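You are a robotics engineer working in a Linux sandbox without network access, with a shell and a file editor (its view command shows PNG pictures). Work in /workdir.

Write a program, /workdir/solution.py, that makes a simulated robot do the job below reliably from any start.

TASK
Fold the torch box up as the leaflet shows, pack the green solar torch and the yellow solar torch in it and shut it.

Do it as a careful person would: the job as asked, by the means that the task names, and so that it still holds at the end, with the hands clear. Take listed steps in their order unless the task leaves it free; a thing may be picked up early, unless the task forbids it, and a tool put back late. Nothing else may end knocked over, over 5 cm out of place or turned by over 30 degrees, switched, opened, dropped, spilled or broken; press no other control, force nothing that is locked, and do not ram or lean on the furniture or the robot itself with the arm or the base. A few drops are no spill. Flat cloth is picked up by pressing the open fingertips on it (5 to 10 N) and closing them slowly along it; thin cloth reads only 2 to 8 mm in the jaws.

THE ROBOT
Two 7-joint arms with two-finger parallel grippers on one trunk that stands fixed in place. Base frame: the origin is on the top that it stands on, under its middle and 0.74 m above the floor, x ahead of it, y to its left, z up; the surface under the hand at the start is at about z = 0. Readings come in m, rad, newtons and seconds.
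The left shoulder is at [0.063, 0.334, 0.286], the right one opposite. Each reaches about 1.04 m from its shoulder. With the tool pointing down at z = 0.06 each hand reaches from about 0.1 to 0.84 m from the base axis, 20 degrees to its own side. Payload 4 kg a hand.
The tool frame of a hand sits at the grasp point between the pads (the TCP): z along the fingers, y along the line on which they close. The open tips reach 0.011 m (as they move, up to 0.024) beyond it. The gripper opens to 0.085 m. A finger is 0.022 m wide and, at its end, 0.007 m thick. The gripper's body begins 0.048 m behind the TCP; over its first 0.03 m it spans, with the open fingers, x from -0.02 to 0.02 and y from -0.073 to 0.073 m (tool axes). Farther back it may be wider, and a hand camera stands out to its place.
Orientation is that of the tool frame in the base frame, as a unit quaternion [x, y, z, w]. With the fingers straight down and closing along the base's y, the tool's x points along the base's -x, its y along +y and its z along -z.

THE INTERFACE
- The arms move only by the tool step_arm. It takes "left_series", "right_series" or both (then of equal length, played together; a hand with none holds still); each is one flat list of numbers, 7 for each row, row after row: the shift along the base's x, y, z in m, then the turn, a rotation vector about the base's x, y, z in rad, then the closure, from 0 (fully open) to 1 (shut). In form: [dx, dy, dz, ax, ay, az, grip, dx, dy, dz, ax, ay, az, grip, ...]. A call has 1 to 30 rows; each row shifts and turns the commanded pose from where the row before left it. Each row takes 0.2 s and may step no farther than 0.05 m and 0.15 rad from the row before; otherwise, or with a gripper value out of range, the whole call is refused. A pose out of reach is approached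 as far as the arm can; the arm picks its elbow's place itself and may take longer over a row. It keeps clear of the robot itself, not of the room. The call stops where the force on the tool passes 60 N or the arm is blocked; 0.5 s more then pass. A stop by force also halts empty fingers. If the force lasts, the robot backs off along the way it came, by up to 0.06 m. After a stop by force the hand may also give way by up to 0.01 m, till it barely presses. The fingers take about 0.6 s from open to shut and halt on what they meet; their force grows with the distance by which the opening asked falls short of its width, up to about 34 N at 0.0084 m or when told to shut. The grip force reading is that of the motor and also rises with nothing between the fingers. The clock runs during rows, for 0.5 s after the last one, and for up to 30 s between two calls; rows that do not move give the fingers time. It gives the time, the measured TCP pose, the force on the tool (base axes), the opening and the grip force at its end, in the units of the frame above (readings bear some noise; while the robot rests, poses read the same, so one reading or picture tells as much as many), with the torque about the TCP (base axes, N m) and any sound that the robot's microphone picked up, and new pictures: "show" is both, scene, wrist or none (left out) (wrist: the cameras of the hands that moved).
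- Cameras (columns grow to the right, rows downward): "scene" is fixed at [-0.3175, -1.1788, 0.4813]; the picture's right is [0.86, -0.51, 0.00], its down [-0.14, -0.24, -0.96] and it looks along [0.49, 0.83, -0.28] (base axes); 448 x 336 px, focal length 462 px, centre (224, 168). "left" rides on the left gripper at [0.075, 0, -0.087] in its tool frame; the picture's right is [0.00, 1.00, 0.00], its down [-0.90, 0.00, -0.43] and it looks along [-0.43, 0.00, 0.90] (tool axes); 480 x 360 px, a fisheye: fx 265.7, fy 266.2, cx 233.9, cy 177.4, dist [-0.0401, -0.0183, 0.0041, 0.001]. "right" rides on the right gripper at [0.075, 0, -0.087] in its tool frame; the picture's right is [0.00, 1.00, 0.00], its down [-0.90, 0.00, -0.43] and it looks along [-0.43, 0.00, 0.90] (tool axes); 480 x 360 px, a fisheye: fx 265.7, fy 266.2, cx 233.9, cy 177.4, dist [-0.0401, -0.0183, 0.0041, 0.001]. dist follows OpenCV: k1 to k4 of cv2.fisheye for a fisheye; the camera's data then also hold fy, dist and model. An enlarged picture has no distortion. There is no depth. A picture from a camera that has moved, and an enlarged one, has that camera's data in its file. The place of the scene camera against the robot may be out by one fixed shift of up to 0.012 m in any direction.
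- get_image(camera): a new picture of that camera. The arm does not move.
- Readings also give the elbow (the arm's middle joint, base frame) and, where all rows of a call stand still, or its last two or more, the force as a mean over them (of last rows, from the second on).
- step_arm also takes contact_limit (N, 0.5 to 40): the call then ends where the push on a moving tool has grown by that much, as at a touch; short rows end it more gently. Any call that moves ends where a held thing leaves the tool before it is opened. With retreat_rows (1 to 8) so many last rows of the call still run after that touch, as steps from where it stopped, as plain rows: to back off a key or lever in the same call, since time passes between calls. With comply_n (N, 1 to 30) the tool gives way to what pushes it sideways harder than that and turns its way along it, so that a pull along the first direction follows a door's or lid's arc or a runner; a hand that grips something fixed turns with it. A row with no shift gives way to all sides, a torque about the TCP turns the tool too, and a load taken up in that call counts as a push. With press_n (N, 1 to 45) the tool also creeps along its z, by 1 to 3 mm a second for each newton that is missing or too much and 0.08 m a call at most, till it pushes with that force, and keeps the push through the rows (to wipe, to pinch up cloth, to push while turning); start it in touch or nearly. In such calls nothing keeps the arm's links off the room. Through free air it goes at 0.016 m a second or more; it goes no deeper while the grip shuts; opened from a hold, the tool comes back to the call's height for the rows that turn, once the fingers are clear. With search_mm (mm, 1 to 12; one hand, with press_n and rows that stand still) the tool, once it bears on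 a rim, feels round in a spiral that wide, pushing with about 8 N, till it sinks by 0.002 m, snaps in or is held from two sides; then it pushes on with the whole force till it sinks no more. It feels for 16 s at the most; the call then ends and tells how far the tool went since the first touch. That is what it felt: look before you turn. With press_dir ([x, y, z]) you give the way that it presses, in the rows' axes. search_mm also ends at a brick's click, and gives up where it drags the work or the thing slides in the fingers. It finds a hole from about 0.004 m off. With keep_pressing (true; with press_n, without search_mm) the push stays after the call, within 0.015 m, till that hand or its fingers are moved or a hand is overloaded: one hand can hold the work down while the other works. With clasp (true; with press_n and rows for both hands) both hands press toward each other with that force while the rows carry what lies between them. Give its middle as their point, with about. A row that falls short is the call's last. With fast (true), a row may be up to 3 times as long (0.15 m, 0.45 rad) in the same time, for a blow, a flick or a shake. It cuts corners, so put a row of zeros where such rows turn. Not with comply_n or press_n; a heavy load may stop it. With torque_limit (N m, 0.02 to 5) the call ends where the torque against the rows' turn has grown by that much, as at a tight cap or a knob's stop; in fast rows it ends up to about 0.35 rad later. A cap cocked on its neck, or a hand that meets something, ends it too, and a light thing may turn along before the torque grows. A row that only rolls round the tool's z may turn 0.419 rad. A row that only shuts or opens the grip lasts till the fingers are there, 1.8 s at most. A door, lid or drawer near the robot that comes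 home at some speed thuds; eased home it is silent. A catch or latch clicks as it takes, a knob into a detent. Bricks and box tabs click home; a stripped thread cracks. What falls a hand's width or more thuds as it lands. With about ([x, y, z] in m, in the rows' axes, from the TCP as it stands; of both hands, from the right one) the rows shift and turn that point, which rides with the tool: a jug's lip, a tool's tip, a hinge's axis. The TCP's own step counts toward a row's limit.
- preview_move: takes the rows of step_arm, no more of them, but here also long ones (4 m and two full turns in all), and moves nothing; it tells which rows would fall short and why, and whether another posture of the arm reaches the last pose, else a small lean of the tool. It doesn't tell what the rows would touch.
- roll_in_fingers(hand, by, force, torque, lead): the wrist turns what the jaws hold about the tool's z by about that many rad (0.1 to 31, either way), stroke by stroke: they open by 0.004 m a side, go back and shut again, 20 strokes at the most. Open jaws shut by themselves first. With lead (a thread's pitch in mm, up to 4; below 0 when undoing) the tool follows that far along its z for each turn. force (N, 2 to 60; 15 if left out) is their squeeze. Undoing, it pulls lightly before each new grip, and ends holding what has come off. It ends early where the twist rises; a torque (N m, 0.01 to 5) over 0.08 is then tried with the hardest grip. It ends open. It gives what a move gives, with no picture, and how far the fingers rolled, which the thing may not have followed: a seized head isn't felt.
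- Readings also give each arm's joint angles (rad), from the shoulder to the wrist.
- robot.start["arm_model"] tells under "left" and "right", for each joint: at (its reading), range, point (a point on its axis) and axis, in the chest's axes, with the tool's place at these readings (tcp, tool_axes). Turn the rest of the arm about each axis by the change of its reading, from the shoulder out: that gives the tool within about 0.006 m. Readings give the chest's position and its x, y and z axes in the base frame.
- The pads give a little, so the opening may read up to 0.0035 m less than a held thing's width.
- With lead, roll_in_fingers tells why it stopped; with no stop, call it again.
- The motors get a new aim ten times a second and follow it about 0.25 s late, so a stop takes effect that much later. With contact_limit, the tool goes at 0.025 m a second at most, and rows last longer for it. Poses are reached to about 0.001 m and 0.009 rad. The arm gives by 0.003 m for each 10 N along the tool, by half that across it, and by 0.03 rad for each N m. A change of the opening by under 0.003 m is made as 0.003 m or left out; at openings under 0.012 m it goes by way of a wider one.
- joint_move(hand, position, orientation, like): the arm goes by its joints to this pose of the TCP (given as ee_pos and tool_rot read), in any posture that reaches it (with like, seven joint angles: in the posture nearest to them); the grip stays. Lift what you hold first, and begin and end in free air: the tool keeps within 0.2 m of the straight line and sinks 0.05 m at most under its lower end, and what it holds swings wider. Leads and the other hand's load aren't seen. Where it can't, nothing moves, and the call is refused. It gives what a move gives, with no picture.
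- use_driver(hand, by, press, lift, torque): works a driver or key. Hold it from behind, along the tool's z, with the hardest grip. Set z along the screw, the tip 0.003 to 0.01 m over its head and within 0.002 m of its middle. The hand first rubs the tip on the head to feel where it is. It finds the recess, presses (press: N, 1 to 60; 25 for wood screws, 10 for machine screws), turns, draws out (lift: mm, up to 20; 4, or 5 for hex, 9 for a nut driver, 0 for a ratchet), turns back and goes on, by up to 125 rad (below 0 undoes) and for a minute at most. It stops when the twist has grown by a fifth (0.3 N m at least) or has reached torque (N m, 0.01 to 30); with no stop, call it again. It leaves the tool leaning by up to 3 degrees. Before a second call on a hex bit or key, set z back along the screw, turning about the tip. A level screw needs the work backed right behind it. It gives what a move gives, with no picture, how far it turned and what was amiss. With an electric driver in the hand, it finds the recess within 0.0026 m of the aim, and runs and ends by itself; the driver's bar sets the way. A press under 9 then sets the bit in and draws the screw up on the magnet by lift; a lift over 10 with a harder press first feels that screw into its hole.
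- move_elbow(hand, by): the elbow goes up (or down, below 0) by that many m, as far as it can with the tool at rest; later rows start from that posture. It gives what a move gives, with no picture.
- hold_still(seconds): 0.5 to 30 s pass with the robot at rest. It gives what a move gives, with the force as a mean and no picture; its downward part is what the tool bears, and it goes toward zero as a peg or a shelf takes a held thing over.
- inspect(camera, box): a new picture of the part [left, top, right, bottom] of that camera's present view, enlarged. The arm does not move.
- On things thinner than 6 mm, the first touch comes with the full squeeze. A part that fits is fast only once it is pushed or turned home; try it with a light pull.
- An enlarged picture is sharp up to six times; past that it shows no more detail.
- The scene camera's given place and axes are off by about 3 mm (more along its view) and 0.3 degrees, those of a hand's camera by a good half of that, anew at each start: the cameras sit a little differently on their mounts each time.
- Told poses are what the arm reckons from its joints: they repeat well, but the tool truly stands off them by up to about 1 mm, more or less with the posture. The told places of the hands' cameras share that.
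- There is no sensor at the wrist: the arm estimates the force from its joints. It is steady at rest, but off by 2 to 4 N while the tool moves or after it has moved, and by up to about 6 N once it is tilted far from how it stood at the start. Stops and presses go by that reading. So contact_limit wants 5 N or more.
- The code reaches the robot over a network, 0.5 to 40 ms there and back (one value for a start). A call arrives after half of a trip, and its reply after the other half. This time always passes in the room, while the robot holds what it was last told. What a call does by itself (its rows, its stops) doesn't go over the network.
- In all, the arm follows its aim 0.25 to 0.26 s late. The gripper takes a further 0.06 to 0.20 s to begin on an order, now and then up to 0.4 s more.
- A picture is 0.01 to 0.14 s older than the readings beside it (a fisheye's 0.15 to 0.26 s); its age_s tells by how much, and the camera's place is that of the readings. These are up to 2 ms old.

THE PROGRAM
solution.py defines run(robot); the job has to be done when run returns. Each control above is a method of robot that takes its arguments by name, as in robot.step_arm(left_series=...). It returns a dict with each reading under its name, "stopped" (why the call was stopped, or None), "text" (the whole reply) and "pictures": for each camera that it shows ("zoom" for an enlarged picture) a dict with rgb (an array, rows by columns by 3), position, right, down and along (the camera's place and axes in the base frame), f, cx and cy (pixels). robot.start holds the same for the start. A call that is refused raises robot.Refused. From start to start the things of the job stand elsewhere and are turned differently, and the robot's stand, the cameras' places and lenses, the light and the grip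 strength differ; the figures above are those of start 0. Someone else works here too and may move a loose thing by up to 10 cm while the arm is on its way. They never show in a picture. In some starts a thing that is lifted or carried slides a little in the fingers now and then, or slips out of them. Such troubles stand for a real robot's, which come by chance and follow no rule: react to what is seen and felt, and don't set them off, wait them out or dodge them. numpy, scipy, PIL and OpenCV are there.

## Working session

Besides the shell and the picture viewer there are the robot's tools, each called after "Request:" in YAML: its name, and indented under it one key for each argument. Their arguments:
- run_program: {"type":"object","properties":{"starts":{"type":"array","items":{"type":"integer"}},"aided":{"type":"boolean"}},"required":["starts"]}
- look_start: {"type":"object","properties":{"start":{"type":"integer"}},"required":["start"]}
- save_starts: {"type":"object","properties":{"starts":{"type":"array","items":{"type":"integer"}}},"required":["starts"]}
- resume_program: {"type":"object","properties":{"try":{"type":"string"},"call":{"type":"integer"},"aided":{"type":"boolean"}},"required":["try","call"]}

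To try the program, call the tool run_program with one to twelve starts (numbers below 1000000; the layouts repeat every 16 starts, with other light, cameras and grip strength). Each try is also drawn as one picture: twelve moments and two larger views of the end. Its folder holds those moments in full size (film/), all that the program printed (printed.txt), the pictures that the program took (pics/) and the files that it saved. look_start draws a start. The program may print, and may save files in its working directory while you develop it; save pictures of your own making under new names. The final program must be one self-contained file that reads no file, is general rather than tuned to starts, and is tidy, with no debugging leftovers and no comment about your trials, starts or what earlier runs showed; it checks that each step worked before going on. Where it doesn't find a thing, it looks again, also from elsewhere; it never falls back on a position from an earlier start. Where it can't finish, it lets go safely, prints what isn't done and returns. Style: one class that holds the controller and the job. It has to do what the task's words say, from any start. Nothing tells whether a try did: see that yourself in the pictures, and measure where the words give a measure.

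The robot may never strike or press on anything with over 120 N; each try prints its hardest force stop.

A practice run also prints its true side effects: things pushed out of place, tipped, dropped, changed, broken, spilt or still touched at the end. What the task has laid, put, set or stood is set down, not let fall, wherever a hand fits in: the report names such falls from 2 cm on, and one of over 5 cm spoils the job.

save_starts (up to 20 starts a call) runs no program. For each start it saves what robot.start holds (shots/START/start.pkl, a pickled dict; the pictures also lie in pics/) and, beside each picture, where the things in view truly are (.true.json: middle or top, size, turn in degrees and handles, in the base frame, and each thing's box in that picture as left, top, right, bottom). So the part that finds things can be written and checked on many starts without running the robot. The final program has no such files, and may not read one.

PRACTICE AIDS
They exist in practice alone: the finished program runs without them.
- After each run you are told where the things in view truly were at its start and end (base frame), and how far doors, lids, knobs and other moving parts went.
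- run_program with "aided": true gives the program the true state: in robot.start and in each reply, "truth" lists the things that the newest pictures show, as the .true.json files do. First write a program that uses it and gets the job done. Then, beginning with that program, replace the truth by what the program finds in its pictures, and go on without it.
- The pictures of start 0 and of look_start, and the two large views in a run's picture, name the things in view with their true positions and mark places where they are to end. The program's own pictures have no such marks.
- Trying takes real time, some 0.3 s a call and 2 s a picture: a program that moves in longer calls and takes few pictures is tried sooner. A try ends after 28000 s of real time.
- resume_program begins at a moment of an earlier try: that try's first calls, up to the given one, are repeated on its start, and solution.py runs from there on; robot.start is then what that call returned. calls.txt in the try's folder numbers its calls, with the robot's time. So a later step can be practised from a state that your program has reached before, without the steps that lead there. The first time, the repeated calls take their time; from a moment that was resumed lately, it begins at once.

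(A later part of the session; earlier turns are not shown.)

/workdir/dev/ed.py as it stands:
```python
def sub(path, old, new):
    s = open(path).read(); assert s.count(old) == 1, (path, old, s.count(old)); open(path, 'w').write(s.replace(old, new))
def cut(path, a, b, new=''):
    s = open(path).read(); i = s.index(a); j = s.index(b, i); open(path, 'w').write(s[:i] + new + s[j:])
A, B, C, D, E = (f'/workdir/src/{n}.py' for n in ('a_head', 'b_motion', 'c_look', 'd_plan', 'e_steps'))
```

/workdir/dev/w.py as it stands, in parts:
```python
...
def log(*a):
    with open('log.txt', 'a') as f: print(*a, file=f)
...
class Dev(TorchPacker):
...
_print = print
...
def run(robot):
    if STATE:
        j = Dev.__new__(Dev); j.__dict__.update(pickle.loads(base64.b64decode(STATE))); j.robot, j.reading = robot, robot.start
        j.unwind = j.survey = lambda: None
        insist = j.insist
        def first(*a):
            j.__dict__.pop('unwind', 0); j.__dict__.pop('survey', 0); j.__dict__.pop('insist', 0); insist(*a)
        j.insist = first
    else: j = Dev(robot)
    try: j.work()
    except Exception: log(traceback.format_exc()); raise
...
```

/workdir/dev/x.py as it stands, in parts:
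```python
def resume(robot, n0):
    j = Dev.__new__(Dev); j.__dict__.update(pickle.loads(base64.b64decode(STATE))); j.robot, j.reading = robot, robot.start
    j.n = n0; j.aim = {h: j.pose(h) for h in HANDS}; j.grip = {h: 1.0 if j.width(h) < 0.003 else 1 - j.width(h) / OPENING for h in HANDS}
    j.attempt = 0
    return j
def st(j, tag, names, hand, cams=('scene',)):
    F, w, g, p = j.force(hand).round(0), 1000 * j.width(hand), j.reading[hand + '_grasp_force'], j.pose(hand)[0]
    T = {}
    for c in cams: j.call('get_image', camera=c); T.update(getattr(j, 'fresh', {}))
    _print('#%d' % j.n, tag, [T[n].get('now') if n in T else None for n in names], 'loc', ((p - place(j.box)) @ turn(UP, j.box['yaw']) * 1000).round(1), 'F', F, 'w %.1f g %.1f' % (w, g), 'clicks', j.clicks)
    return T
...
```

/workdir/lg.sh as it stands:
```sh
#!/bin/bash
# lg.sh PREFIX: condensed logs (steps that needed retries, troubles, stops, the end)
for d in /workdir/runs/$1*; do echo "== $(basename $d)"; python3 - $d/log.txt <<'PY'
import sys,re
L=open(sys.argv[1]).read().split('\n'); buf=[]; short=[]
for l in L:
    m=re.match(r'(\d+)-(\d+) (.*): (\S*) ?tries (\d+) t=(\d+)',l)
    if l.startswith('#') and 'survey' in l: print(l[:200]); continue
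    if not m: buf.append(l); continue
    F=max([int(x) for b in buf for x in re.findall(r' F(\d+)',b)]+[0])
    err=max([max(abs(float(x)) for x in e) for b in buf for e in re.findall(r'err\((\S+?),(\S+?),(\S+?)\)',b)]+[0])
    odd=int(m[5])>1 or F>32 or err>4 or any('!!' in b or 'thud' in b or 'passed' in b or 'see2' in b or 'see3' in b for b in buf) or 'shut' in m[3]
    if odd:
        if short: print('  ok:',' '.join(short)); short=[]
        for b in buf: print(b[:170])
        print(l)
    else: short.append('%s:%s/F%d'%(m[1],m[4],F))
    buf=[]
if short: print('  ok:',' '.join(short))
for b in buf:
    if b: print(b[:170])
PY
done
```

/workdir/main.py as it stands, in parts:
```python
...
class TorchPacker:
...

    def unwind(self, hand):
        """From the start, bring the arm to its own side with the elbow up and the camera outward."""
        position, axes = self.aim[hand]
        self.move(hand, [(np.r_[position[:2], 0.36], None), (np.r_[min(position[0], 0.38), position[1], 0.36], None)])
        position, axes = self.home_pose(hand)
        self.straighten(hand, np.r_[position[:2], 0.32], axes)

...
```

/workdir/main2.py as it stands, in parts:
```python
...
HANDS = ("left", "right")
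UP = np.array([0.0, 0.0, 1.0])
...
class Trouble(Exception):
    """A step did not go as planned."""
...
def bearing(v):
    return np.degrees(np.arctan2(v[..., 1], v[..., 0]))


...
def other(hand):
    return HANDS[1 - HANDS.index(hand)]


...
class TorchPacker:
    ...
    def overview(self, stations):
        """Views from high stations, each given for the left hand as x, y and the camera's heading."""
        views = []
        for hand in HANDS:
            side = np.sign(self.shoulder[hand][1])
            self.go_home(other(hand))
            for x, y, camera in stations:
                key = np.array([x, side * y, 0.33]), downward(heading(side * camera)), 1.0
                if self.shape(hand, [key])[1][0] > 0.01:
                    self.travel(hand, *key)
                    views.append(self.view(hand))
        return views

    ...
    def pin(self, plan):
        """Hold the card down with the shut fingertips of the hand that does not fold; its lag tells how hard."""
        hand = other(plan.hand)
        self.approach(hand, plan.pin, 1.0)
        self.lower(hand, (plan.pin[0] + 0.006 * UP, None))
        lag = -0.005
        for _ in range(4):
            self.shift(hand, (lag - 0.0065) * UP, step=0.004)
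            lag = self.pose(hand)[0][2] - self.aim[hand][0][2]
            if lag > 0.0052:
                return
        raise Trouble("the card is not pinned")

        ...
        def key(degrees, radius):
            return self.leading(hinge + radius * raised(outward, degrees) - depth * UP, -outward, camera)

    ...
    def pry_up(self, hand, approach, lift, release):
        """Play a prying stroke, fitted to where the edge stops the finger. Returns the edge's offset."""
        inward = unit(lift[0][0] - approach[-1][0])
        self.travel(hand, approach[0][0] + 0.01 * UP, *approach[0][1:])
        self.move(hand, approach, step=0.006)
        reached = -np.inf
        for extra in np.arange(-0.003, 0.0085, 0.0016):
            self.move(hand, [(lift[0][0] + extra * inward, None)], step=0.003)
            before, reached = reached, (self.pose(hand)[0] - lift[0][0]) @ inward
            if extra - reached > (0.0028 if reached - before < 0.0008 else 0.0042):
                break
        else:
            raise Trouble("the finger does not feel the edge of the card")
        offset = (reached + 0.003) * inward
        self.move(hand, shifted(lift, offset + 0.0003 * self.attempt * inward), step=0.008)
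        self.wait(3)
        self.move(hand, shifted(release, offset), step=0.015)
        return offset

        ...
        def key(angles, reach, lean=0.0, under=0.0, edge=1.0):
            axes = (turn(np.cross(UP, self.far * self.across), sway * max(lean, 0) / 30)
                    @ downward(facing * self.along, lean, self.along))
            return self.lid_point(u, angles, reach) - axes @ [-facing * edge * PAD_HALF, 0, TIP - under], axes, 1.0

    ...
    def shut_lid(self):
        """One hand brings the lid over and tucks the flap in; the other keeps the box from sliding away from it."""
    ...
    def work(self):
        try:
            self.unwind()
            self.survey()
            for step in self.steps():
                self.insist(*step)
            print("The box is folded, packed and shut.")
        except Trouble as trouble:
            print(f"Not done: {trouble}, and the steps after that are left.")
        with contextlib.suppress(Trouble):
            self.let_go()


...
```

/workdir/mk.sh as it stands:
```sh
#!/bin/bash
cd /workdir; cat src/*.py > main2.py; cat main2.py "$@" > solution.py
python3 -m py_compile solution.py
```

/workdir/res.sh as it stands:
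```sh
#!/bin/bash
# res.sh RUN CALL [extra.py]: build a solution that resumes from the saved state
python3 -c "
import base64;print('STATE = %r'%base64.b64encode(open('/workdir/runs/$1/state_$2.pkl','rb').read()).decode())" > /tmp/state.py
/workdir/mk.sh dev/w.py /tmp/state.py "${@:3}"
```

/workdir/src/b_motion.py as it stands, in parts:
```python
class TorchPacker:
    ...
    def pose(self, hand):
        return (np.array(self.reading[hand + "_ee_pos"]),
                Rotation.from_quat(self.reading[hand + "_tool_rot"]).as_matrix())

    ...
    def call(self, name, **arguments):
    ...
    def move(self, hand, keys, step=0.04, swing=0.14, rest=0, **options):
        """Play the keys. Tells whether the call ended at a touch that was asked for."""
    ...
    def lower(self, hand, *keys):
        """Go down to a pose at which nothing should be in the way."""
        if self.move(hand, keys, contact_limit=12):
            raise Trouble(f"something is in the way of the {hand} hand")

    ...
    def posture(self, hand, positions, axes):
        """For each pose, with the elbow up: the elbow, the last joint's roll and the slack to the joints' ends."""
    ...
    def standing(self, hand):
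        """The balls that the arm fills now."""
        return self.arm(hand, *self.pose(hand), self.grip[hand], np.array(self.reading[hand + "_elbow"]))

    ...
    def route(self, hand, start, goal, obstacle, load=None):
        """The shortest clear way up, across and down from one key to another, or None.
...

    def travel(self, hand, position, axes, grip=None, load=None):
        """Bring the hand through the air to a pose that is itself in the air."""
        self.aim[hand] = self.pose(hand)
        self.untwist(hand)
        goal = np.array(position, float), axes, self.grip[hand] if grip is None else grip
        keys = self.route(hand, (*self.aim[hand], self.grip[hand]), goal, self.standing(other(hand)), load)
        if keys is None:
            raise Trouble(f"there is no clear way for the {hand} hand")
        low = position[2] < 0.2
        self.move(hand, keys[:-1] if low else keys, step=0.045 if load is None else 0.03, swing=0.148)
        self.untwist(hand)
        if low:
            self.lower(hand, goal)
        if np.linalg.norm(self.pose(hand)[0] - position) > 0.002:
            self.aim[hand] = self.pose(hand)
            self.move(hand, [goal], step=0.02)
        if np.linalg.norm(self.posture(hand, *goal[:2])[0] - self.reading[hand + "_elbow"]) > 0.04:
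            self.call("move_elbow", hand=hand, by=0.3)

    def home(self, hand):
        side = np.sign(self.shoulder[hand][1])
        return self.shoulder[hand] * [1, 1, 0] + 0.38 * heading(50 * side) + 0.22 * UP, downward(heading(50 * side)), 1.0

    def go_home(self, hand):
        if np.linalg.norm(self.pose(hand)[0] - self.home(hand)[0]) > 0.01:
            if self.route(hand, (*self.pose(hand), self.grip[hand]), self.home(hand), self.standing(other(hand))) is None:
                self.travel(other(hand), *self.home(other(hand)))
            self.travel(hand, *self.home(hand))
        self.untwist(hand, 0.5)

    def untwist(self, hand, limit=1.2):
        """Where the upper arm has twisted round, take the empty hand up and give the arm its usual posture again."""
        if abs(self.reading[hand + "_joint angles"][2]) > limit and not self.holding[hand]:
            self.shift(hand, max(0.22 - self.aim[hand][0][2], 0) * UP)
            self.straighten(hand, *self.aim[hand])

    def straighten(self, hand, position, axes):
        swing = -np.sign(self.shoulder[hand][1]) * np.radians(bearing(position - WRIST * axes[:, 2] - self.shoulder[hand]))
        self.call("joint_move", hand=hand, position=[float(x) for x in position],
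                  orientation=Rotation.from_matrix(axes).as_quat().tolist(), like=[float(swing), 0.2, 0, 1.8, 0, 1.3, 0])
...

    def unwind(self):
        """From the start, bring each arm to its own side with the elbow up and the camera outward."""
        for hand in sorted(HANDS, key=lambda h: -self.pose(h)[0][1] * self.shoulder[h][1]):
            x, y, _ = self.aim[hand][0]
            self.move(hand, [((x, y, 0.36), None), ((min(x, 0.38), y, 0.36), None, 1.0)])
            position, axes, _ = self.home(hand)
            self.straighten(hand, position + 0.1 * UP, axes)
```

```bash
cd /workdir; ./lg.sh 061 | grep -v survey | cut -c1-170; grep -h untwist runs/061*/log.txt | cut -c1-150; grep -ho ' st [0-9.]*' runs/061*/log.txt | sort | tail -3
```

```text
== 061_start31
  ok: 37:r30/F18 73:l30/F18 145:r30/F2 165:l30/F2 188:l30/F2 203:r14/F2 224:l12/F19 265:r30/F12 291:r30/F12 320:l29/F17 364:r18/F19 395:/F3 419:/F3
  #470 see1 (0.245,0.150,180.0) err(-0.2,0.9,-0.0) tilt 0 bw=90/90 lid=92/91 flap=88/89 rbe=87/90 lbe=87/90 ag 0.981 st 0.000 F4
439-470 shut the lid: l25 tries 1 t=1164
!! The box is folded, packed and shut.
== 061_start32
   [48] pin 8N lean 25
   [57] pry 5.1/-1.5 1.6
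  #70 see1 (0.176,-0.158,10.6) err(1.7,-0.3,0.6) tilt 0 ag 0.984 st 0.000 F10
   [84] pin 10N lean 25
   [96] pry 0.6/-1.8 1.4 2.2 3.1 3.3
  #109 see1 (0.174,-0.159,11.2) err(1.4,0.1,0.2) tilt 0 rs=92/92 rfe=-29/-27 rbe=-27/-27 ag 0.983 st 0.000 F17
37-109 raise the right side: r28 tries 2 t=263
  ok: 109:r30/F17 180:l25/F5 199:r30/F4 233:r30/F4 249:l15/F3 270:r25/F18 322:l30/F12 348:l30/F11 376:r25/F13 421:l19/F21 451:/F4 474:/F4
  #514 see1 (0.244,-0.148,-0.1) err(0.4,0.1,-0.1) tilt 0 bw=89/88 lid=88/92 flap=88/88 lbe=87/90 ag 0.995 st 0.000 F4
493-514 shut the lid: r23 tries 1 t=1250
!! The box is folded, packed and shut.
== 061_start41
  ok: 37:r30/F15 89:l29/F23 119:r30/F2 138:l16/F2 171:l30/F1 186:r23/F3
   [237] pry 0.5/-1.7 2.1 3.5 -0.2
  #262 see1 (0.269,-0.064,177.9) err(0.6,-1.0,-0.1) tilt 0 fw=89/90 wt=90/87 iw=90/93 rfe=87/90 lfe=87/90 ag 0.981 st 0.000 F27
   [287] heard: click, click
  #295 see1 (0.269,-0.065,177.6) err(-0.1,-0.7,-0.4) tilt 0 ag 0.982 st 0.000 F26
219-295 roll the front wall into its slots: l25 tries 2 t=680
  ok: 295:r30/F11 320:r30/F13 364:l25/F15 396:r19/F15 431:/F2
   [458] untwist right [1.131, -0.752, 1.569] -> [-1.878, 0.532, -1.232] [ 0.25 -0.65  0.22]
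  #464 grasp right w=42.1 [ 0.249 -0.65   0.029] local err [-3.2  0.4  0. ]
!! While trying to pack the second torch: the robot refused joint_move: it found no way there; nothing moved.
!! While trying to pack the second torch: the robot refused joint_move: it found no way there; nothing moved.
!! While trying to pack the second torch: the robot refused joint_move: it found no way there; nothing moved.
!! While trying to pack the second torch: the robot refused joint_move: it found no way there; nothing moved.
!! While trying to pack the second torch: the robot refused joint_move: it found no way there; nothing moved.
!! While trying to pack the second torch: the robot refused joint_move: it found no way there; nothing moved.
455-489 pack the second torch:  tries 6 t=1128
!! Not done: the robot could not pack the second torch, and the steps after that are left.
== 061_start42
  ok: 37:r29/F16 89:l16/F20 121:r30/F3 179:l30/F3 201:l30/F3 216:r24/F2
   [257] pry 2.9/-1.8 4.4 -0.8
  #282 see1 (0.274,-0.053,-179.4) err(0.8,0.1,-0.4) tilt 0 fw=1/2 ag 0.995 st 0.000 F20
   [306] pry 0.6/-1.7 2.0 3.5 0.0
   [316] heard: click, click
  #324 see1 (0.274,-0.052,-179.4) err(1.1,0.9,-0.4) tilt 0 fw=90/90 wt=90/87 iw=90/93 rfe=87/90 lfe=87/90 ag 0.996 st 0.000 F20
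239-324 roll the front wall into its slots: l24 tries 2 t=761
  ok: 324:r30/F11 350:r30/F12 379:l24/F19 424:r18/F20 455:/F4 483:/F4
  #537 see1 (0.246,0.153,179.8) err(-0.5,2.4,-0.2) tilt 0 bw=87/89 lid=89/91 flap=88/89 rbe=87/90 lbe=87/90 ag 0.980 st 0.000 F4
505-537 shut the lid: l26 tries 1 t=1284
!! The box is folded, packed and shut.
== 061_start44
  ok: 37:l30/F16
   [93] pry 0.8/-1.7 1.9 3.4 0.2
  #103 see1 (0.246,-0.091,166.8) err(0.9,-1.9,-0.2) tilt 0 ag 0.977 st 0.000 F14
   [123] pry 2.5/-1.7 1.8 3.2 4.4
  #135 see1 (0.247,-0.091,167.0) err(0.7,-1.6,-0.0) tilt 0 rs=93/93 rfe=-30/-31 rbe=-31/-31 ag 0.976 st 0.000 F18
69-135 raise the right side: l22 tries 2 t=308
  ok: 135:r30/F3 155:l16/F4 178:l30/F3 194:r24/F3
   [232] pry 1.1/-1.6 1.1 2.6 4.1 0.3
  #254 see1 (0.253,-0.086,169.3) err(0.3,-1.7,0.3) tilt 0 fw=2/2 ag 0.977 st 0.000 F25
   [257] untwist left [1.316, -0.592, 1.772] -> [-0.735, 0.267, 0.18] [0.304 0.621 0.22 ]
   [274] pry 1.5/-1.5 3.0 -0.6
  #300 see1 (0.254,-0.083,169.4) err(1.1,0.6,0.4) tilt 0 fw=90/90 wt=90/83 iw=90/96 rfe=87/90 lfe=87/90 ag 0.978 st 0.000 F22
   [321] heard: click, click
  #333 see1 (0.254,-0.084,169.4) err(1.1,0.3,0.4) tilt 0 wt=90/87 iw=90/93 ag 0.979 st 0.000 F28
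213-333 roll the front wall into its slots: l24 tries 3 t=781
  ok: 333:r30/F15 399:r30/F14 446:l26/F21 476:r19/F20 507:/F4 531:/F3
  #583 see1 (0.230,0.148,180.0) err(0.5,0.5,-0.0) tilt 0 bw=90/90 lid=87/91 flap=88/90 rbe=87/90 lbe=87/90 ag 0.976 st 0.000 F6
551-583 shut the lid: l23 tries 1 t=1411
!! The box is folded, packed and shut.
== 061_start45
  ok: 37:r30/F17 90:l30/F16 160:r30/F2 180:l25/F2 202:l30/F3 217:r21/F3 250:l24/F18 287:r30/F16 316:r30/F15 365:l26/F11 394:r20/F21 427:/F3 447:/F3
   [491] untwist right [0.037, 0.517, 1.332] -> [-0.716, 0.26, 0.197] [ 0.304 -0.621  0.22 ]
  #495 see1 (0.228,0.147,179.6) err(-1.8,0.3,0.6) tilt 0 bw=87/88 lid=89/93 flap=88/87 rbe=87/90 ag 0.979 st 0.000 F3
466-495 shut the lid: l25 tries 1 t=1227
!! The box is folded, packed and shut.
   [70] untwist right [-0.314, 0.468, -1.468] -> [-0.248, 0.799, -1.803] [ 0.268 -0.115  0.29 ]
   [148] untwist left [1.306, -0.716, 1.628] -> [-0.735, 0.26, 0.176] [0.304 0.621 0.22 ]
   [259] untwist left [-0.007, 0.817, -1.445] -> [-0.007, 0.841, -1.475] [0.288 0.03  0.22 ]
   [262] untwist left [0.37, 0.848, -1.351] -> [0.367, 0.848, -1.351] [ 0.307 -0.089  0.293]
   [335] untwist left [1.415, -0.438, 2.037] -> [-0.714, 0.262, 0.201] [0.304 0.621 0.22 ]
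   [183] untwist right [1.351, -0.52, 1.883] -> [-0.723, 0.262, 0.19] [ 0.304 -0.621  0.22 ]
   [273] untwist left [1.318, -0.871, 1.466] -> [-0.735, 0.262, 0.175] [0.304 0.621 0.22 ]
   [379] untwist right [1.36, -0.513, 1.894] -> [-0.744, 0.262, 0.166] [ 0.304 -0.621  0.22 ]
   [122] untwist left [1.311, -0.67, 1.679] -> [-0.742, 0.264, 0.162] [0.304 0.621 0.22 ]
   [203] untwist left [1.36, -0.511, 1.899] -> [-0.744, 0.267, 0.164] [0.304 0.621 0.22 ]
   [361] untwist right [-0.134, 0.529, -1.415] -> [-0.148, 0.581, -1.494] [ 0.267 -0.065  0.294]
   [458] untwist right [1.131, -0.752, 1.569] -> [-1.878, 0.532, -1.232] [ 0.25 -0.65  0.22]
   [124] untwist left [1.309, -0.777, 1.569] -> [-0.752, 0.265, 0.152] [0.304 0.621 0.22 ]
   [163] untwist left [1.4, -0.463, 1.993] -> [-0.74, 0.264, 0.169] [0.304 0.621 0.22 ]
   [477] untwist right [-1.695, -0.651, -2.587] -> [0.641, 0.922, -1.25] [0.259 0.167 0.22 ]
   [480] untwist right [0.433, 0.871, -1.372] -> [0.428, 0.923, -1.471] [0.284 0.107 0.289]
   [502] untwist right [0.452, 0.848, -1.314] -> [0.44, 0.946, -1.501] [0.283 0.111 0.289]
   [197] untwist left [1.312, -0.689, 1.66] -> [-0.738, 0.264, 0.173] [0.304 0.621 0.22 ]
   [257] untwist left [1.316, -0.592, 1.772] -> [-0.735, 0.267, 0.18] [0.304 0.621 0.22 ]
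   [473] untwist left [0.335, 0.763, -1.34] -> [0.335, 0.766, -1.34] [ 0.267 -0.068  0.29 ]
   [163] untwist left [1.316, -0.686, 1.665] -> [-0.738, 0.262, 0.173] [0.304 0.621 0.22 ]
   [362] untwist right [-0.141, 0.522, -1.41] -> [-0.15, 0.7, -1.634] [ 0.268 -0.067  0.292]
   [491] untwist right [0.037, 0.517, 1.332] -> [-0.716, 0.26, 0.197] [ 0.304 -0.621  0.22 ]
 st 0.000
 st 0.000
 st 0.038
```

```bash
cd /workdir; PYTHONPATH=dev python3 - <<'EOF'
from ed import *
cut(B, '''    def travel(self, hand''', '''    def home(self, hand):''', '''    def travel(self, hand, position, axes, grip=None, load=None):
        """Bring the hand through the air to a pose that is itself in the air, in legs after which the elbow catches up."""
        self.aim[hand] = self.pose(hand)
        goal = np.array(position, float), axes, self.grip[hand] if grip is None else grip
        keys = self.route(hand, (*self.aim[hand], self.grip[hand]), goal, self.standing(other(hand)), load)
        if keys is None:
            raise Trouble(f"there is no clear way for the {hand} hand")
        low = position[2] < 0.2
        swings = [bearing(key[0] - self.shoulder[hand]) for key in keys[:len(keys) - low]]
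        legs = np.cumsum(abs(np.diff(swings, prepend=swings[0]))) // 40
        for leg in np.unique(legs):
            self.move(hand, [keys[i] for i in np.flatnonzero(legs == leg)], step=0.045 if load is None else 0.03, swing=0.148)
            self.raise_elbow(hand)
        if low:
            self.lower(hand, goal)
        if np.linalg.norm(self.pose(hand)[0] - position) > 0.002:
            self.aim[hand] = self.pose(hand)
            self.move(hand, [goal], step=0.02)
        self.raise_elbow(hand)

    def raise_elbow(self, hand):
        if np.linalg.norm(self.posture(hand, *self.aim[hand])[0] - self.reading[hand + "_elbow"]) > 0.04:
            self.call("move_elbow", hand=hand, by=0.3)

''')
cut(B, '''    def go_home(self, hand):''', '''    def unwind(self):''', '''    def go_home(self, hand):
        if np.linalg.norm(self.pose(hand)[0] - self.home(hand)[0]) > 0.01:
            if self.route(hand, (*self.pose(hand), self.grip[hand]), self.home(hand), self.standing(other(hand))) is None:
                self.travel(other(hand), *self.home(other(hand)))
            self.travel(hand, *self.home(hand))
        if abs(self.reading[hand + "_joint angles"][2]) > 0.5:
            with contextlib.suppress(Trouble):
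                self.straighten(hand, *self.home(hand)[:2])

    def straighten(self, hand, position, axes):
        like = [-np.radians(50), 0.2, 0, 1.8, 0, 1.3, 0]
        self.call("joint_move", hand=hand, position=[float(x) for x in position],
                  orientation=Rotation.from_matrix(axes).as_quat().tolist(), like=like)
        self.aim[hand] = self.pose(hand)

''')
cut(B, '''    def unwind(self):''', '''(position + 0.1 * UP, axes)''' if 0 else '''position + 0.1 * UP, axes)''', '''    def unwind(self, hand):
        """From any posture, bring an arm to its own side with the elbow up and the camera outward."""
        x, y, _ = self.aim[hand][0]
        self.move(hand, [((x, y, 0.36), None), ((min(x, 0.38), y, 0.36), None, 1.0)])
        position, axes, _ = self.home(hand)
        self.straighten(hand, ''')
sub(E, '''            self.unwind()
''', '''            for hand in sorted(HANDS, key=lambda h: -self.pose(h)[0][1] * self.shoulder[h][1]):
                self.unwind(hand)
''')
sub(E, '''        for hand in HANDS:
            self.go_home(hand)

''', '''        for hand in HANDS:
            try:
                self.go_home(hand)
            except Trouble:
                self.unwind(hand)

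''')
sub(E, '''(lag - 0.0065) * UP''', '''(lag - 0.008) * UP''')
sub(E, '''            if lag > 0.0052:''', '''            if lag > 0.0066:''')
sub(E, '''(0.0028 if reached - before < 0.0008 else 0.0042)''', '''(0.0028 if reached - before < 0.0008 else 0.006)''')
EOF
sed -i 's/j.unwind = j.survey = lambda: None/j.unwind = j.survey = lambda *a: None/' dev/w.py
cat >> dev/w.py <<'EOF'
def _raise_elbow(self, hand):
    q = self.reading[hand + '_joint angles']; TorchPacker.raise_elbow(self, hand); r = self.reading[hand + '_joint angles']
    if abs(r[2]) > 1.2: log('   [%d] twisted' % self.n, hand, q[:3], '->', r[:3], self.aim[hand][0])
Dev.raise_elbow = _raise_elbow
EOF
./mk.sh dev/w.py; tail -12 src/b_motion.py; cat > /tmp/e.py <<'EOF'
EOF
```

```text
        like = [-np.radians(50), 0.2, 0, 1.8, 0, 1.3, 0]
        self.call("joint_move", hand=hand, position=[float(x) for x in position],
                  orientation=Rotation.from_matrix(axes).as_quat().tolist(), like=like)
        self.aim[hand] = self.pose(hand)

    def unwind(self, hand):
        """From any posture, bring an arm to its own side with the elbow up and the camera outward."""
        x, y, _ = self.aim[hand][0]
        self.move(hand, [((x, y, 0.36), None), ((min(x, 0.38), y, 0.36), None, 1.0)])
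        position, axes, _ = self.home(hand)
        self.straighten(hand, position + 0.1 * UP, axes)
```

Request:
run_program:
  starts: [41,26,33,36]
  aided: true

```text
start 41: the program ran to its end; ended at 1193 s after 553 calls; force stops 0; side effects: none; picture: runs/062_start41/film.png
truly, at the start (base frame, m): torch box middle [0.267, -0.111, 0.001], turned 180.0 degrees; green solar torch middle [0.152, -0.587, 0.024], turned 118.0 degrees; torch box inside top [0.267, -0.112, 0.002], turned 180.0 degrees; yellow solar torch middle [0.235, 0.121, 0.024], turned 108.0 degrees; torch box left front ear middle [0.403, -0.003, 0.001], turned to -0.0 degrees (shut 90.0, open 0.0); torch box left side middle [0.403, -0.112, 0.001], turned to -0.0 degrees (shut 90.0, open 0.0); torch box front wall middle [0.267, 0.004, 0.001], turned to -0.0 degrees (shut 90.0, open 0.0); torch box wall top middle [0.267, 0.04, 0.001], turned to -0.0 degrees (shut 90.0, open 0.0); torch box inner wall middle [0.268, 0.075, 0.001], turned to -0.0 degrees (shut 90.0, open 0.0); torch box left back ear middle [0.402, -0.221, 0.001], turned to -0.0 degrees (shut 90.0, open 0.0); torch box back wall middle [0.266, -0.226, 0.001], turned to -0.0 degrees (shut 90.0, open 0.0); torch box right front ear middle [0.131, -0.001, 0.001], turned to 0.0 degrees (shut 90.0, open 0.0); torch box right side middle [0.13, -0.11, 0.001], turned to 0.0 degrees (shut 90.0, open 0.0); torch box right back ear middle [0.13, -0.219, 0.001], turned to 0.0 degrees (shut 90.0, open 0.0); torch box left lid wing middle [0.391, -0.342, 0.001], turned to -0.0 degrees (shut 90.0, open 0.0); torch box lid middle [0.265, -0.338, 0.001], turned to 0.0 degrees (shut 90.0, open 0.0)
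truly, at the end (base frame, m): solar lid middle [0.167, -0.95, 0.005], turned 90.0 degrees; torch box wall top middle [0.23, 0.227, 0.067], turned to 87.5 degrees (shut 90.0, open 0.0); torch box front wall middle [0.23, 0.229, 0.034], turned to 89.6 degrees (shut 90.0, open 0.0); torch box inner wall middle [0.23, 0.224, 0.035], turned to 91.9 degrees (shut 90.0, open 0.0)
truly, parts that move: torch box left front ear turns from 90 (shut) to 0 (open) degrees: -0 at the start, -53.8 to 150.2 on the way, 89.6 at the end; torch box left side turns from 90 (shut) to 0 (open) degrees: -0 at the start, -0 to 156.6 on the way, 89.4 at the end; torch box front wall turns from 90 (shut) to 0 (open) degrees: -0 at the start, -0 to 90.4 on the way, 89.6 at the end; torch box wall top turns from 90 (shut) to 0 (open) degrees: -0 at the start, -0.3 to 101 on the way, 87.5 at the end; torch box inner wall turns from 90 (shut) to 0 (open) degrees: -0 at the start, -0 to 107 on the way, 91.9 at the end; torch box left back ear turns from 90 (shut) to 0 (open) degrees: -0 at the start, -53.8 to 148.4 on the way, 89.6 at the end; torch box back wall turns from 90 (shut) to 0 (open) degrees: -0 at the start, -0.3 to 90.4 on the way, 89.7 at the end; torch box right front ear turns from 90 (shut) to 0 (open) degrees: 0 at the start, -57.8 to 151.4 on the way, 89.6 at the end
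The box is folded, packed and shut.

start 26: the program ran to its end; ended at 1279 s after 585 calls; force stops 0; side effects: none; picture: runs/062_start26/film.png
truly, at the start (base frame, m): torch box middle [0.202, -0.167, 0.001], turned 164.0 degrees; green solar torch middle [0.169, -0.559, 0.024], turned 66.0 degrees; torch box inside top [0.202, -0.168, 0.002], turned 164.0 degrees; yellow solar torch middle [0.2, 0.168, 0.024], turned 64.0 degrees; torch box left front ear middle [0.363, -0.099, 0.001], turned to -0.0 degrees (shut 90.0, open 0.0); torch box lid flap middle [0.111, -0.488, 0.001], turned to -0.0 degrees (shut 90.0, open 0.0); torch box left side middle [0.334, -0.204, 0.001], turned to 0.0 degrees (shut 90.0, open 0.0); torch box inner wall middle [0.253, 0.012, 0.001], turned to -0.0 degrees (shut 90.0, open 0.0); torch box left lid wing middle [0.26, -0.423, 0.001], turned to 0.0 degrees (shut 90.0, open 0.0); torch box wall top middle [0.243, -0.022, 0.001], turned to -0.0 degrees (shut 90.0, open 0.0); torch box front wall middle [0.233, -0.056, 0.001], turned to -0.0 degrees (shut 90.0, open 0.0); torch box lid middle [0.14, -0.385, 0.001], turned to 0.0 degrees (shut 90.0, open 0.0); solar lid middle [0.167, -0.95, 0.005], turned 90.0 degrees; mirror cone middle [0.037, -0.95, 0.009], turned 90.0 degrees
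truly, at the end (base frame, m): solar lid middle [0.167, -0.95, 0.005], turned 90.0 degrees; torch box wall top middle [0.245, 0.23, 0.067], turned to 86.5 degrees (shut 90.0, open 0.0); torch box inner wall middle [0.245, 0.227, 0.035], turned to 92.9 degrees (shut 90.0, open 0.0)
truly, parts that move: torch box left front ear turns from 90 (shut) to 0 (open) degrees: -0 at the start, -57.9 to 150.3 on the way, 89.6 at the end; torch box lid flap turns from 90 (shut) to 0 (open) degrees: -0 at the start, -0 to 99.8 on the way, 89.5 at the end; torch box left side turns from 90 (shut) to 0 (open) degrees: 0 at the start, 0 to 157.6 on the way, 89.3 at the end; torch box inner wall turns from 90 (shut) to 0 (open) degrees: -0 at the start, -0.1 to 107.7 on the way, 92.9 at the end; torch box left lid wing turns from 90 (shut) to 0 (open) degrees: 0 at the start, 0 to 157.7 on the way, 89.8 at the end; torch box wall top turns from 90 (shut) to 0 (open) degrees: -0 at the start, -0 to 100.5 on the way, 86.5 at the end; torch box front wall turns from 90 (shut) to 0 (open) degrees: -0 at the start, -0 to 90.4 on the way, 89.6 at the end; torch box lid turns from 90 (shut) to 0 (open) degrees: 0 at the start, -1.6 to 90.6 on the way, 90.6 at the end
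The box is folded, packed and shut.

start 33: the program ran to its end; ended at 1280 s after 592 calls; force stops 0; side effects: none; picture: runs/062_start33/film.png
truly, at the start (base frame, m): torch box middle [0.193, -0.121, 0.001], turned -166.0 degrees; green solar torch middle [0.118, -0.633, 0.024], turned 122.0 degrees; torch box inside top [0.194, -0.122, 0.002], turned -166.0 degrees; yellow solar torch middle [0.211, 0.136, 0.024], turned 68.0 degrees; solar lid middle [0.117, -0.95, 0.005], turned 90.0 degrees; mirror cone middle [-0.013, -0.95, 0.009], turned 90.0 degrees; torch box left side middle [0.326, -0.087, 0.001], turned to 0.0 degrees (shut 90.0, open 0.0); torch box left back ear middle [0.352, -0.193, 0.001], turned to 0.0 degrees (shut 90.0, open 0.0); lantern globe middle [-0.013, -1.07, 0.03], turned 90.0 degrees; torch box left front ear middle [0.298, 0.019, 0.001], turned to -0.0 degrees (shut 90.0, open 0.0); torch box left lid wing middle [0.373, -0.313, 0.001], turned to 0.0 degrees (shut 90.0, open 0.0)
truly, at the end (base frame, m): torch box wall top middle [0.245, 0.227, 0.067], turned to 86.7 degrees (shut 90.0, open 0.0); solar lid middle [0.117, -0.95, 0.005], turned 90.0 degrees; torch box inner wall middle [0.245, 0.224, 0.035], turned to 92.6 degrees (shut 90.0, open 0.0)
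truly, parts that move: torch box left side turns from 90 (shut) to 0 (open) degrees: 0 at the start, 0 to 157.4 on the way, 89.7 at the end; torch box left back ear turns from 90 (shut) to 0 (open) degrees: 0 at the start, -57 to 148.5 on the way, 89.6 at the end; torch box left front ear turns from 90 (shut) to 0 (open) degrees: -0 at the start, -57 to 149.2 on the way, 89.6 at the end; torch box left lid wing turns from 90 (shut) to 0 (open) degrees: 0 at the start, 0 to 158 on the way, 90.2 at the end; torch box lid flap turns from 90 (shut) to 0 (open) degrees: -0 at the start, -0 to 99.2 on the way, 88.5 at the end; torch box lid turns from 90 (shut) to 0 (open) degrees: -0 at the start, -1.6 to 91.7 on the way, 91.7 at the end; torch box right lid wing turns from 90 (shut) to 0 (open) degrees: 0 at the start, 0 to 157 on the way, 92.7 at the end; torch box front wall turns from 90 (shut) to 0 (open) degrees: -0 at the start, -0 to 90.4 on the way, 89.6 at the end
The box is folded, packed and shut.

start 36: the program ran to its end; ended at 1193 s after 547 calls; force stops 0; side effects: none; picture: runs/062_start36/film.png
truly, at the start (base frame, m): torch box middle [0.114, 0.154, 0.001], turned 173.0 degrees; green solar torch middle [0.236, -0.257, 0.024], turned 97.0 degrees; torch box inside top [0.114, 0.153, 0.002], turned 173.0 degrees; yellow solar torch middle [0.209, 0.522, 0.024], turned 64.0 degrees; torch box left side middle [0.25, 0.137, 0.001], turned to 0.0 degrees (shut 90.0, open 0.0); torch box left back ear middle [0.236, 0.029, 0.001], turned to 0.0 degrees (shut 90.0, open 0.0); torch box left front ear middle [0.263, 0.245, 0.001], turned to -0.0 degrees (shut 90.0, open 0.0); torch box left lid wing middle [0.211,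 -0.091, 0.001], turned to 0.0 degrees (shut 90.0, open 0.0)
truly, at the end (base frame, m): solar lid middle [0.117, -0.6, 0.005], turned 90.0 degrees; mirror cone middle [-0.013, -0.6, 0.009], turned 90.0 degrees; lantern globe middle [-0.013, -0.72, 0.03], turned 90.0 degrees; lantern foot middle [0.037, -0.86, 0.02], turned 90.0 degrees; torch box wall top middle [0.245, 0.227, 0.068], turned to 77.9 degrees (shut 90.0, open 0.0); torch box front wall middle [0.245, 0.23, 0.034], turned to 89.7 degrees (shut 90.0, open 0.0); torch box inner wall middle [0.245, 0.225, 0.035], turned to 101.4 degrees (shut 90.0, open 0.0)
truly, parts that move: torch box left side turns from 90 (shut) to 0 (open) degrees: 0 at the start, 0 to 157.6 on the way, 89.3 at the end; torch box left back ear turns from 90 (shut) to 0 (open) degrees: 0 at the start, -57.8 to 148.9 on the way, 89.6 at the end; torch box left front ear turns from 90 (shut) to 0 (open) degrees: -0 at the start, -57.8 to 150.6 on the way, 89.6 at the end; torch box left lid wing turns from 90 (shut) to 0 (open) degrees: 0 at the start, 0 to 156.7 on the way, 90.5 at the end; torch box inner wall turns from 90 (shut) to 0 (open) degrees: -0 at the start, -0.3 to 106.4 on the way, 101.4 at the end; torch box wall top turns from 90 (shut) to 0 (open) degrees: -0 at the start, -0 to 100.5 on the way, 77.9 at the end; torch box front wall turns from 90 (shut) to 0 (open) degrees: -0 at the start, -0 to 90.4 on the way, 89.7 at the end; torch box back wall turns from 90 (shut) to 0 (open) degrees: -0 at the start, -0.5 to 90.4 on the way, 89.8 at the end
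The box is folded, packed and shut.
```

```bash
cd /workdir; ./lg.sh 062 | grep -v survey | cut -c1-170; grep -h "twist" runs/062*/log.txt | cut -c1-150; grep -h -B6 "roll the" runs/062_start36/log.txt | cut -c1-170
```

```text
== 062_start26
  ok: 43:r29/F16 115:l19/F16 152:r30/F4 235:l30/F5 262:l30/F3 278:r29/F3 305:l25/F20 346:r30/F13 372:r30/F14 402:l24/F20 458:r16/F21 492:/F4 519:/F3
  #582 see1 (0.246,0.153,-179.9) err(0.9,2.6,0.1) tilt 0 bw=88/90 lid=92/91 flap=88/90 rbe=87/90 lbe=87/90 ag 0.974 st 0.000 F3
546-582 shut the lid: l26 tries 1 t=1270
!! The box is folded, packed and shut.
== 062_start33
  ok: 43:r30/F18 112:l30/F22 170:r30/F3 197:l30/F4 223:l30/F3 238:r24/F3
   [284] pry -0.1/-1.9 1.4 2.9 -1.6
  #307 see1 (0.280,-0.051,-177.0) err(2.0,0.6,-0.0) tilt 0 fw=2/2 lfe=87/88 ag 0.977 st 0.000 F21
   [325] pry 3.5/-1.8 3.3 3.1 4.6 0.9
   [336] heard: click, click
  #348 see1 (0.280,-0.050,-176.6) err(1.9,1.4,0.4) tilt 0 fw=90/90 wt=90/87 iw=90/93 rfe=87/90 lfe=87/90 ag 0.978 st 0.000 F20
264-348 roll the front wall into its slots: l25 tries 2 t=720
  ok: 348:r30/F13 383:r30/F13 411:l30/F23 466:r19/F21 501:/F4 525:/F3
  #589 see1 (0.247,0.146,-179.4) err(1.5,-0.8,-0.4) tilt 0 bw=90/90 lid=92/92 flap=88/88 rbe=87/90 lbe=87/90 ag 0.974 st 0.000 F4
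553-589 shut the lid: l22 tries 1 t=1271
!! The box is folded, packed and shut.
== 062_start36
  ok: 43:l26/F17 82:l30/F24 168:r30/F6 195:l30/F5 222:l30/F5 237:r20/F6 280:l25/F25 323:r30/F12 349:r30/F16 379:l29/F21 435:r19/F28 469:/F7 490:/F5
  #544 see1 (0.246,0.147,180.1) err(0.8,-0.3,0.1) tilt 0 bw=90/90 lid=92/91 flap=88/89 rbe=87/90 lbe=87/90 ag 0.976 st 0.000 F6
516-544 shut the lid: l22 tries 1 t=1183
!! The box is folded, packed and shut.
== 062_start41
  ok: 43:r30/F16 104:l29/F22 140:r30/F2 164:l17/F2 203:l30/F2 218:r21/F2 258:l24/F20 303:r30/F15 331:r30/F15 378:l26/F17 414:r20/F23 456:/F3 483:/F4
  #550 see1 (0.231,0.146,-179.6) err(1.3,-0.1,0.4) tilt 0 fw=91/90 bw=90/90 lid=88/91 flap=88/89 rbe=87/90 ls=92/89 lbe=87/90 ag 0.995 st 0.000 F3
510-550 shut the lid: l22 tries 1 t=1183
!! The box is folded, packed and shut.
   [157] twisted left [0.494, 0.007, 1.218] -> [0.494, 0.007, 1.218] [0.283 0.505 0.23 ]
  #251 see1 (0.269,-0.060,-179.9) err(0.3,-0.2,0.1) tilt 0 ag 0.982 st 0.000 F5
  #280 see1 (0.268,-0.065,178.2) err(1.6,0.2,0.2) tilt 0 rfe=87/86 ag 0.983 st 0.000 F6
237-280 fold the right front ear in: r20 tries 1 t=594
   [301] pry 1.6/-2.0 2.1 3.3 -0.8
   [313] heard: click, click
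  #323 see1 (0.267,-0.065,178.2) err(0.2,0.2,0.2) tilt 0 fw=90/90 wt=90/86 iw=90/93 lfe=87/90 ag 0.985 st 0.000 F25
280-323 roll the front wall into its slots: l25 tries 1 t=684
```

```bash
cd /workdir; cat > /tmp/e.py <<'EOF'
def run(robot):
    j = resume(robot, 516); j.wary = False
    names = ['wall top', 'inner wall', 'front wall', 'back wall', 'lid', 'flap']
    move, wait = j.move, j.wait
    def m(hand, keys, **k):
        if k.get('contact_limit') == 16:
            for i in range(0, len(keys), 2):
                move(hand, keys[i:i + 2], **k); st(j, 'k%d' % (i + 1), names, hand, ('scene', hand))
            return False
        r = move(hand, keys, **k)
        if k.get('step') in (0.005, 0.01): st(j, 'shift', names, hand, ('scene', hand))
        return r
    def w(s):
        wait(s); T = st(j, 'wait', names, 'left', ('scene', 'left')); j.T = T
    j.move, j.wait = m, w
    j.shut_lid()
    w(20); _print(j.T.get('inner wall'), j.T.get('torch box'))
EOF
./res.sh 062_start36 516 dev/x.py /tmp/e.py
```

```text
(no output)
```

Request:
resume_program:
  try: "062_start36"
  call: 516
  aided: true

```text
start 36: the program ran to its end; ended at 1210 s after 65 calls; force stops 0; side effects: none; picture: runs/063_start36/film.png
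truly, at the start (base frame, m): torch box middle [0.114, 0.154, 0.001], turned 173.0 degrees; green solar torch middle [0.236, -0.257, 0.024], turned 97.0 degrees; torch box inside top [0.114, 0.153, 0.002], turned 173.0 degrees; yellow solar torch middle [0.209, 0.522, 0.024], turned 64.0 degrees; torch box left side middle [0.25, 0.137, 0.001], turned to 0.0 degrees (shut 90.0, open 0.0); torch box left back ear middle [0.236, 0.029, 0.001], turned to 0.0 degrees (shut 90.0, open 0.0); torch box left front ear middle [0.263, 0.245, 0.001], turned to -0.0 degrees (shut 90.0, open 0.0); torch box left lid wing middle [0.211, -0.091, 0.001], turned to 0.0 degrees (shut 90.0, open 0.0)
truly, at the end (base frame, m): torch box lid middle [0.245, 0.144, 0.066], turned to 91.1 degrees (shut 90.0, open 0.0); torch box wall top middle [0.245, 0.227, 0.068], turned to 77.9 degrees (shut 90.0, open 0.0); torch box back wall middle [0.245, 0.065, 0.034], turned to 89.8 degrees (shut 90.0, open 0.0); torch box left side middle [0.349, 0.147, 0.034], turned to 89.3 degrees (shut 90.0, open 0.0); torch box inner wall middle [0.245, 0.225, 0.035], turned to 101.4 degrees (shut 90.0, open 0.0); torch box front wall middle [0.245, 0.23, 0.034], turned to 89.7 degrees (shut 90.0, open 0.0); solar lid middle [0.117, -0.6, 0.005], turned 90.0 degrees; torch box right side middle [0.141, 0.148, 0.034], turned to 89.3 degrees (shut 90.0, open 0.0); mirror cone middle [-0.013, -0.6, 0.009], turned 90.0 degrees; lantern globe middle [-0.013, -0.72, 0.03], turned 90.0 degrees; lantern foot middle [0.037, -0.86, 0.02], turned 90.0 degrees
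truly, parts that move: torch box left side turns from 90 (shut) to 0 (open) degrees: 0 at the start, 0 to 157.6 on the way, 89.3 at the end; torch box left back ear turns from 90 (shut) to 0 (open) degrees: 0 at the start, -57.8 to 148.9 on the way, 89.6 at the end; torch box left front ear turns from 90 (shut) to 0 (open) degrees: -0 at the start, -57.8 to 150.6 on the way, 89.6 at the end; torch box left lid wing turns from 90 (shut) to 0 (open) degrees: 0 at the start, 0 to 156.7 on the way, 90.5 at the end; torch box inner wall turns from 90 (shut) to 0 (open) degrees: -0 at the start, -0.3 to 106.4 on the way, 101.4 at the end; torch box wall top turns from 90 (shut) to 0 (open) degrees: -0 at the start, -0 to 100.5 on the way, 77.9 at the end; torch box front wall turns from 90 (shut) to 0 (open) degrees: -0 at the start, -0 to 90.4 on the way, 89.7 at the end; torch box right front ear turns from 90 (shut) to 0 (open) degrees: -0 at the start, -59.8 to 150.7 on the way, 89.6 at the end
#530 shift [77.8, 101.4, 89.7, 90.4, 61.4, 55.0] loc [-0.4 99.4 52.5] F [-0. -0.  1.] w 0.0 g 32.7 clicks 2
#533 k1 [77.8, 101.4, 89.7, 90.3, 62.9, 54.9] loc [-70.2 -73.9 160.6] F [-1. -5. -0.] w 0.0 g 31.1 clicks 2
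#536 k3 [77.8, None, 89.7, 90.3, 64.7, 55.2] loc [-69.8 -93.7 145.7] F [-3. -3.  1.] w 0.0 g 31.1 clicks 2
#539 k5 [77.8, None, 89.7, 89.0, 65.4, 86.8] loc [-69.7 -84.2 136.1] F [-1. -1.  1.] w 0.0 g 30.8 clicks 2
#542 k7 [77.8, None, 89.7, 88.5, 67.5, 115.4] loc [-70.1 -76.6 125.8] F [-2. -1.  3.] w 0.0 g 31.1 clicks 2
#545 k9 [77.9, None, 89.7, 89.2, 76.6, 110.9] loc [-69.9 -83.7  99.3] F [-1. -2.  2.] w 0.0 g 31.2 clicks 2
#548 k11 [77.9, None, 89.7, 89.7, 75.4, 98.9] loc [-70.2 -88.5 161.2] F [-0. -2. -2.] w 0.0 g 33.1 clicks 2
#551 k13 [77.9, None, 89.7, 89.6, 75.4, 98.8] loc [-70.3 -27.9 150.2] F [ 0. -4. -1.] w 0.0 g 32.5 clicks 2
#554 k15 [77.9, None, 89.7, 89.7, 79.2, 97.6] loc [-70.5 -38.6 118.2] F [-2. -4.  1.] w 0.0 g 30.7 clicks 2
#557 k17 [77.9, 101.4, 89.7, 89.8, 91.1, None] loc [-70.5 -41.2  90.5] F [-0. -3.  0.] w 0.0 g 30.8 clicks 2
#560 wait [77.9, 101.4, 89.7, 89.8, 91.1, 89.1] loc [-70.6 -41.2  90.7] F [-1. -3.  0.] w 0.0 g 33.3 clicks 2
#563 shift [77.9, 101.4, 89.7, 89.8, 91.1, 89.1] loc [-70.5 -41.4 120.5] F [-3. -3. -1.] w 0.0 g 32.9 clicks 2
#566 shift [77.9, 101.4, 89.7, 89.8, 91.1, 89.1] loc [ -0.5 120.3  61.9] F [-0.  2.  1.] w 0.0 g 32.8 clicks 2
#569 wait [77.9, 101.4, 89.7, 89.8, 91.1, 89.1] loc [-70.4 -41.4 120.2] F [-3. -3. -1.] w 0.0 g 32.4 clicks 2
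#581 wait [77.9, 101.4, 89.7, 89.8, 91.1, None] loc [-40.   38.8 288.7] F [-1. -3. -1.] w 0.0 g 32.7 clicks 2
{'name': 'torch box inner wall', 'centre': [0.245, 0.225, 0.035], 'handles': [[0.245, 0.224, 0.011]], 'moves': 'turns', 'axis': [1.0, 0.0, 0.0], 'pivot': [0.245, 0.225, 0.068], 'now': 101.4, 'shut_open': [90.0, 0.0]} None
```

```bash
cd /workdir; grep -h -A40 "roll the" runs/062_start36/log.txt | cut -c1-150 | grep -v pry; for d in runs/06[12]*; do echo $d $(grep -o "^ *#[0-9]* see.*wt=[0-9/]*" $d/log.txt | sed 's/ see.*wt=90\//:/' | tr -d ' ' | tr '\n' ' '); done
```

```text
280-323 roll the front wall into its slots: l25 tries 1 t=684
   [329] pin 11N lean 0
  #349 see1 (0.266,-0.065,178.3) err(-0.9,0.0,0.3) tilt 0 flap=56/56 ag 0.982 st 0.000 F12
323-349 crease the flap: r30 tries 1 t=738
  #379 see1 (0.267,-0.065,178.1) err(-0.3,-0.4,0.1) tilt 0 lw=92/93 ag 0.980 st 0.000 F16
349-379 crease the left wing: r30 tries 1 t=805
  #395 see1 (0.246,0.146,-179.6) err(-0.3,0.5,0.4) tilt 0 ag 0.977 st 0.000 F5
  #435 see1 (0.245,0.145,-179.6) err(-1.1,0.2,0.4) tilt 0 flap=54/56 rw=92/93 ag 0.974 st 0.000 F21
379-435 crease the right wing: l29 tries 1 t=915
  #469 see1 (0.245,0.145,-180.1) err(0.3,-0.2,-0.1) tilt 0 wt=90/78 iw=90/102 bw=32/34 lid=9/7 rbe=87/86 lw=91/91 lbe=87/88 ag 0.988 st 0.000 F28
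435-469 raise the back wall: r19 tries 1 t=1002
  #478 grasp left w=42.0 [0.202 0.66  0.029] local err [-6.5  0.9  0. ]
   [484] stop: stopped in row 3 (left hand): the force on the tool changed by as much as was asked; the commanded pose now li
  #490 see1 (0.246,0.147,179.9) err(0.6,-0.1,-0.1) tilt 0 ag 0.977 st 0.000 F7
469-490 pack the first torch:  tries 1 t=1045
  #501 grasp left w=42.4 [0.224 0.515 0.029] local err [-3.4 -0.2 -0. ]
  #516 see1 (0.246,0.147,179.9) err(0.5,0.2,-0.1) tilt 0 bw=30/34 ag 0.961 st 0.000 F5
490-516 pack the second torch:  tries 1 t=1099
  #544 see1 (0.246,0.147,180.1) err(0.8,-0.3,0.1) tilt 0 bw=90/90 lid=92/91 flap=88/89 rbe=87/90 lbe=87/90 ag 0.976 st 0.000 F6
516-544 shut the lid: l22 tries 1 t=1183
!! The box is folded, packed and shut.
runs/061_start31 #265:87 #395:85
runs/061_start32 #322:87
runs/061_start41 #262:87 #431:85
runs/061_start42 #324:87
runs/061_start44 #300:83 #333:87
runs/061_start45 #287:87 #427:83
runs/062_start26 #346:87
runs/062_start33 #348:87
runs/062_start36 #323:86 #469:78
runs/062_start41 #303:88
```

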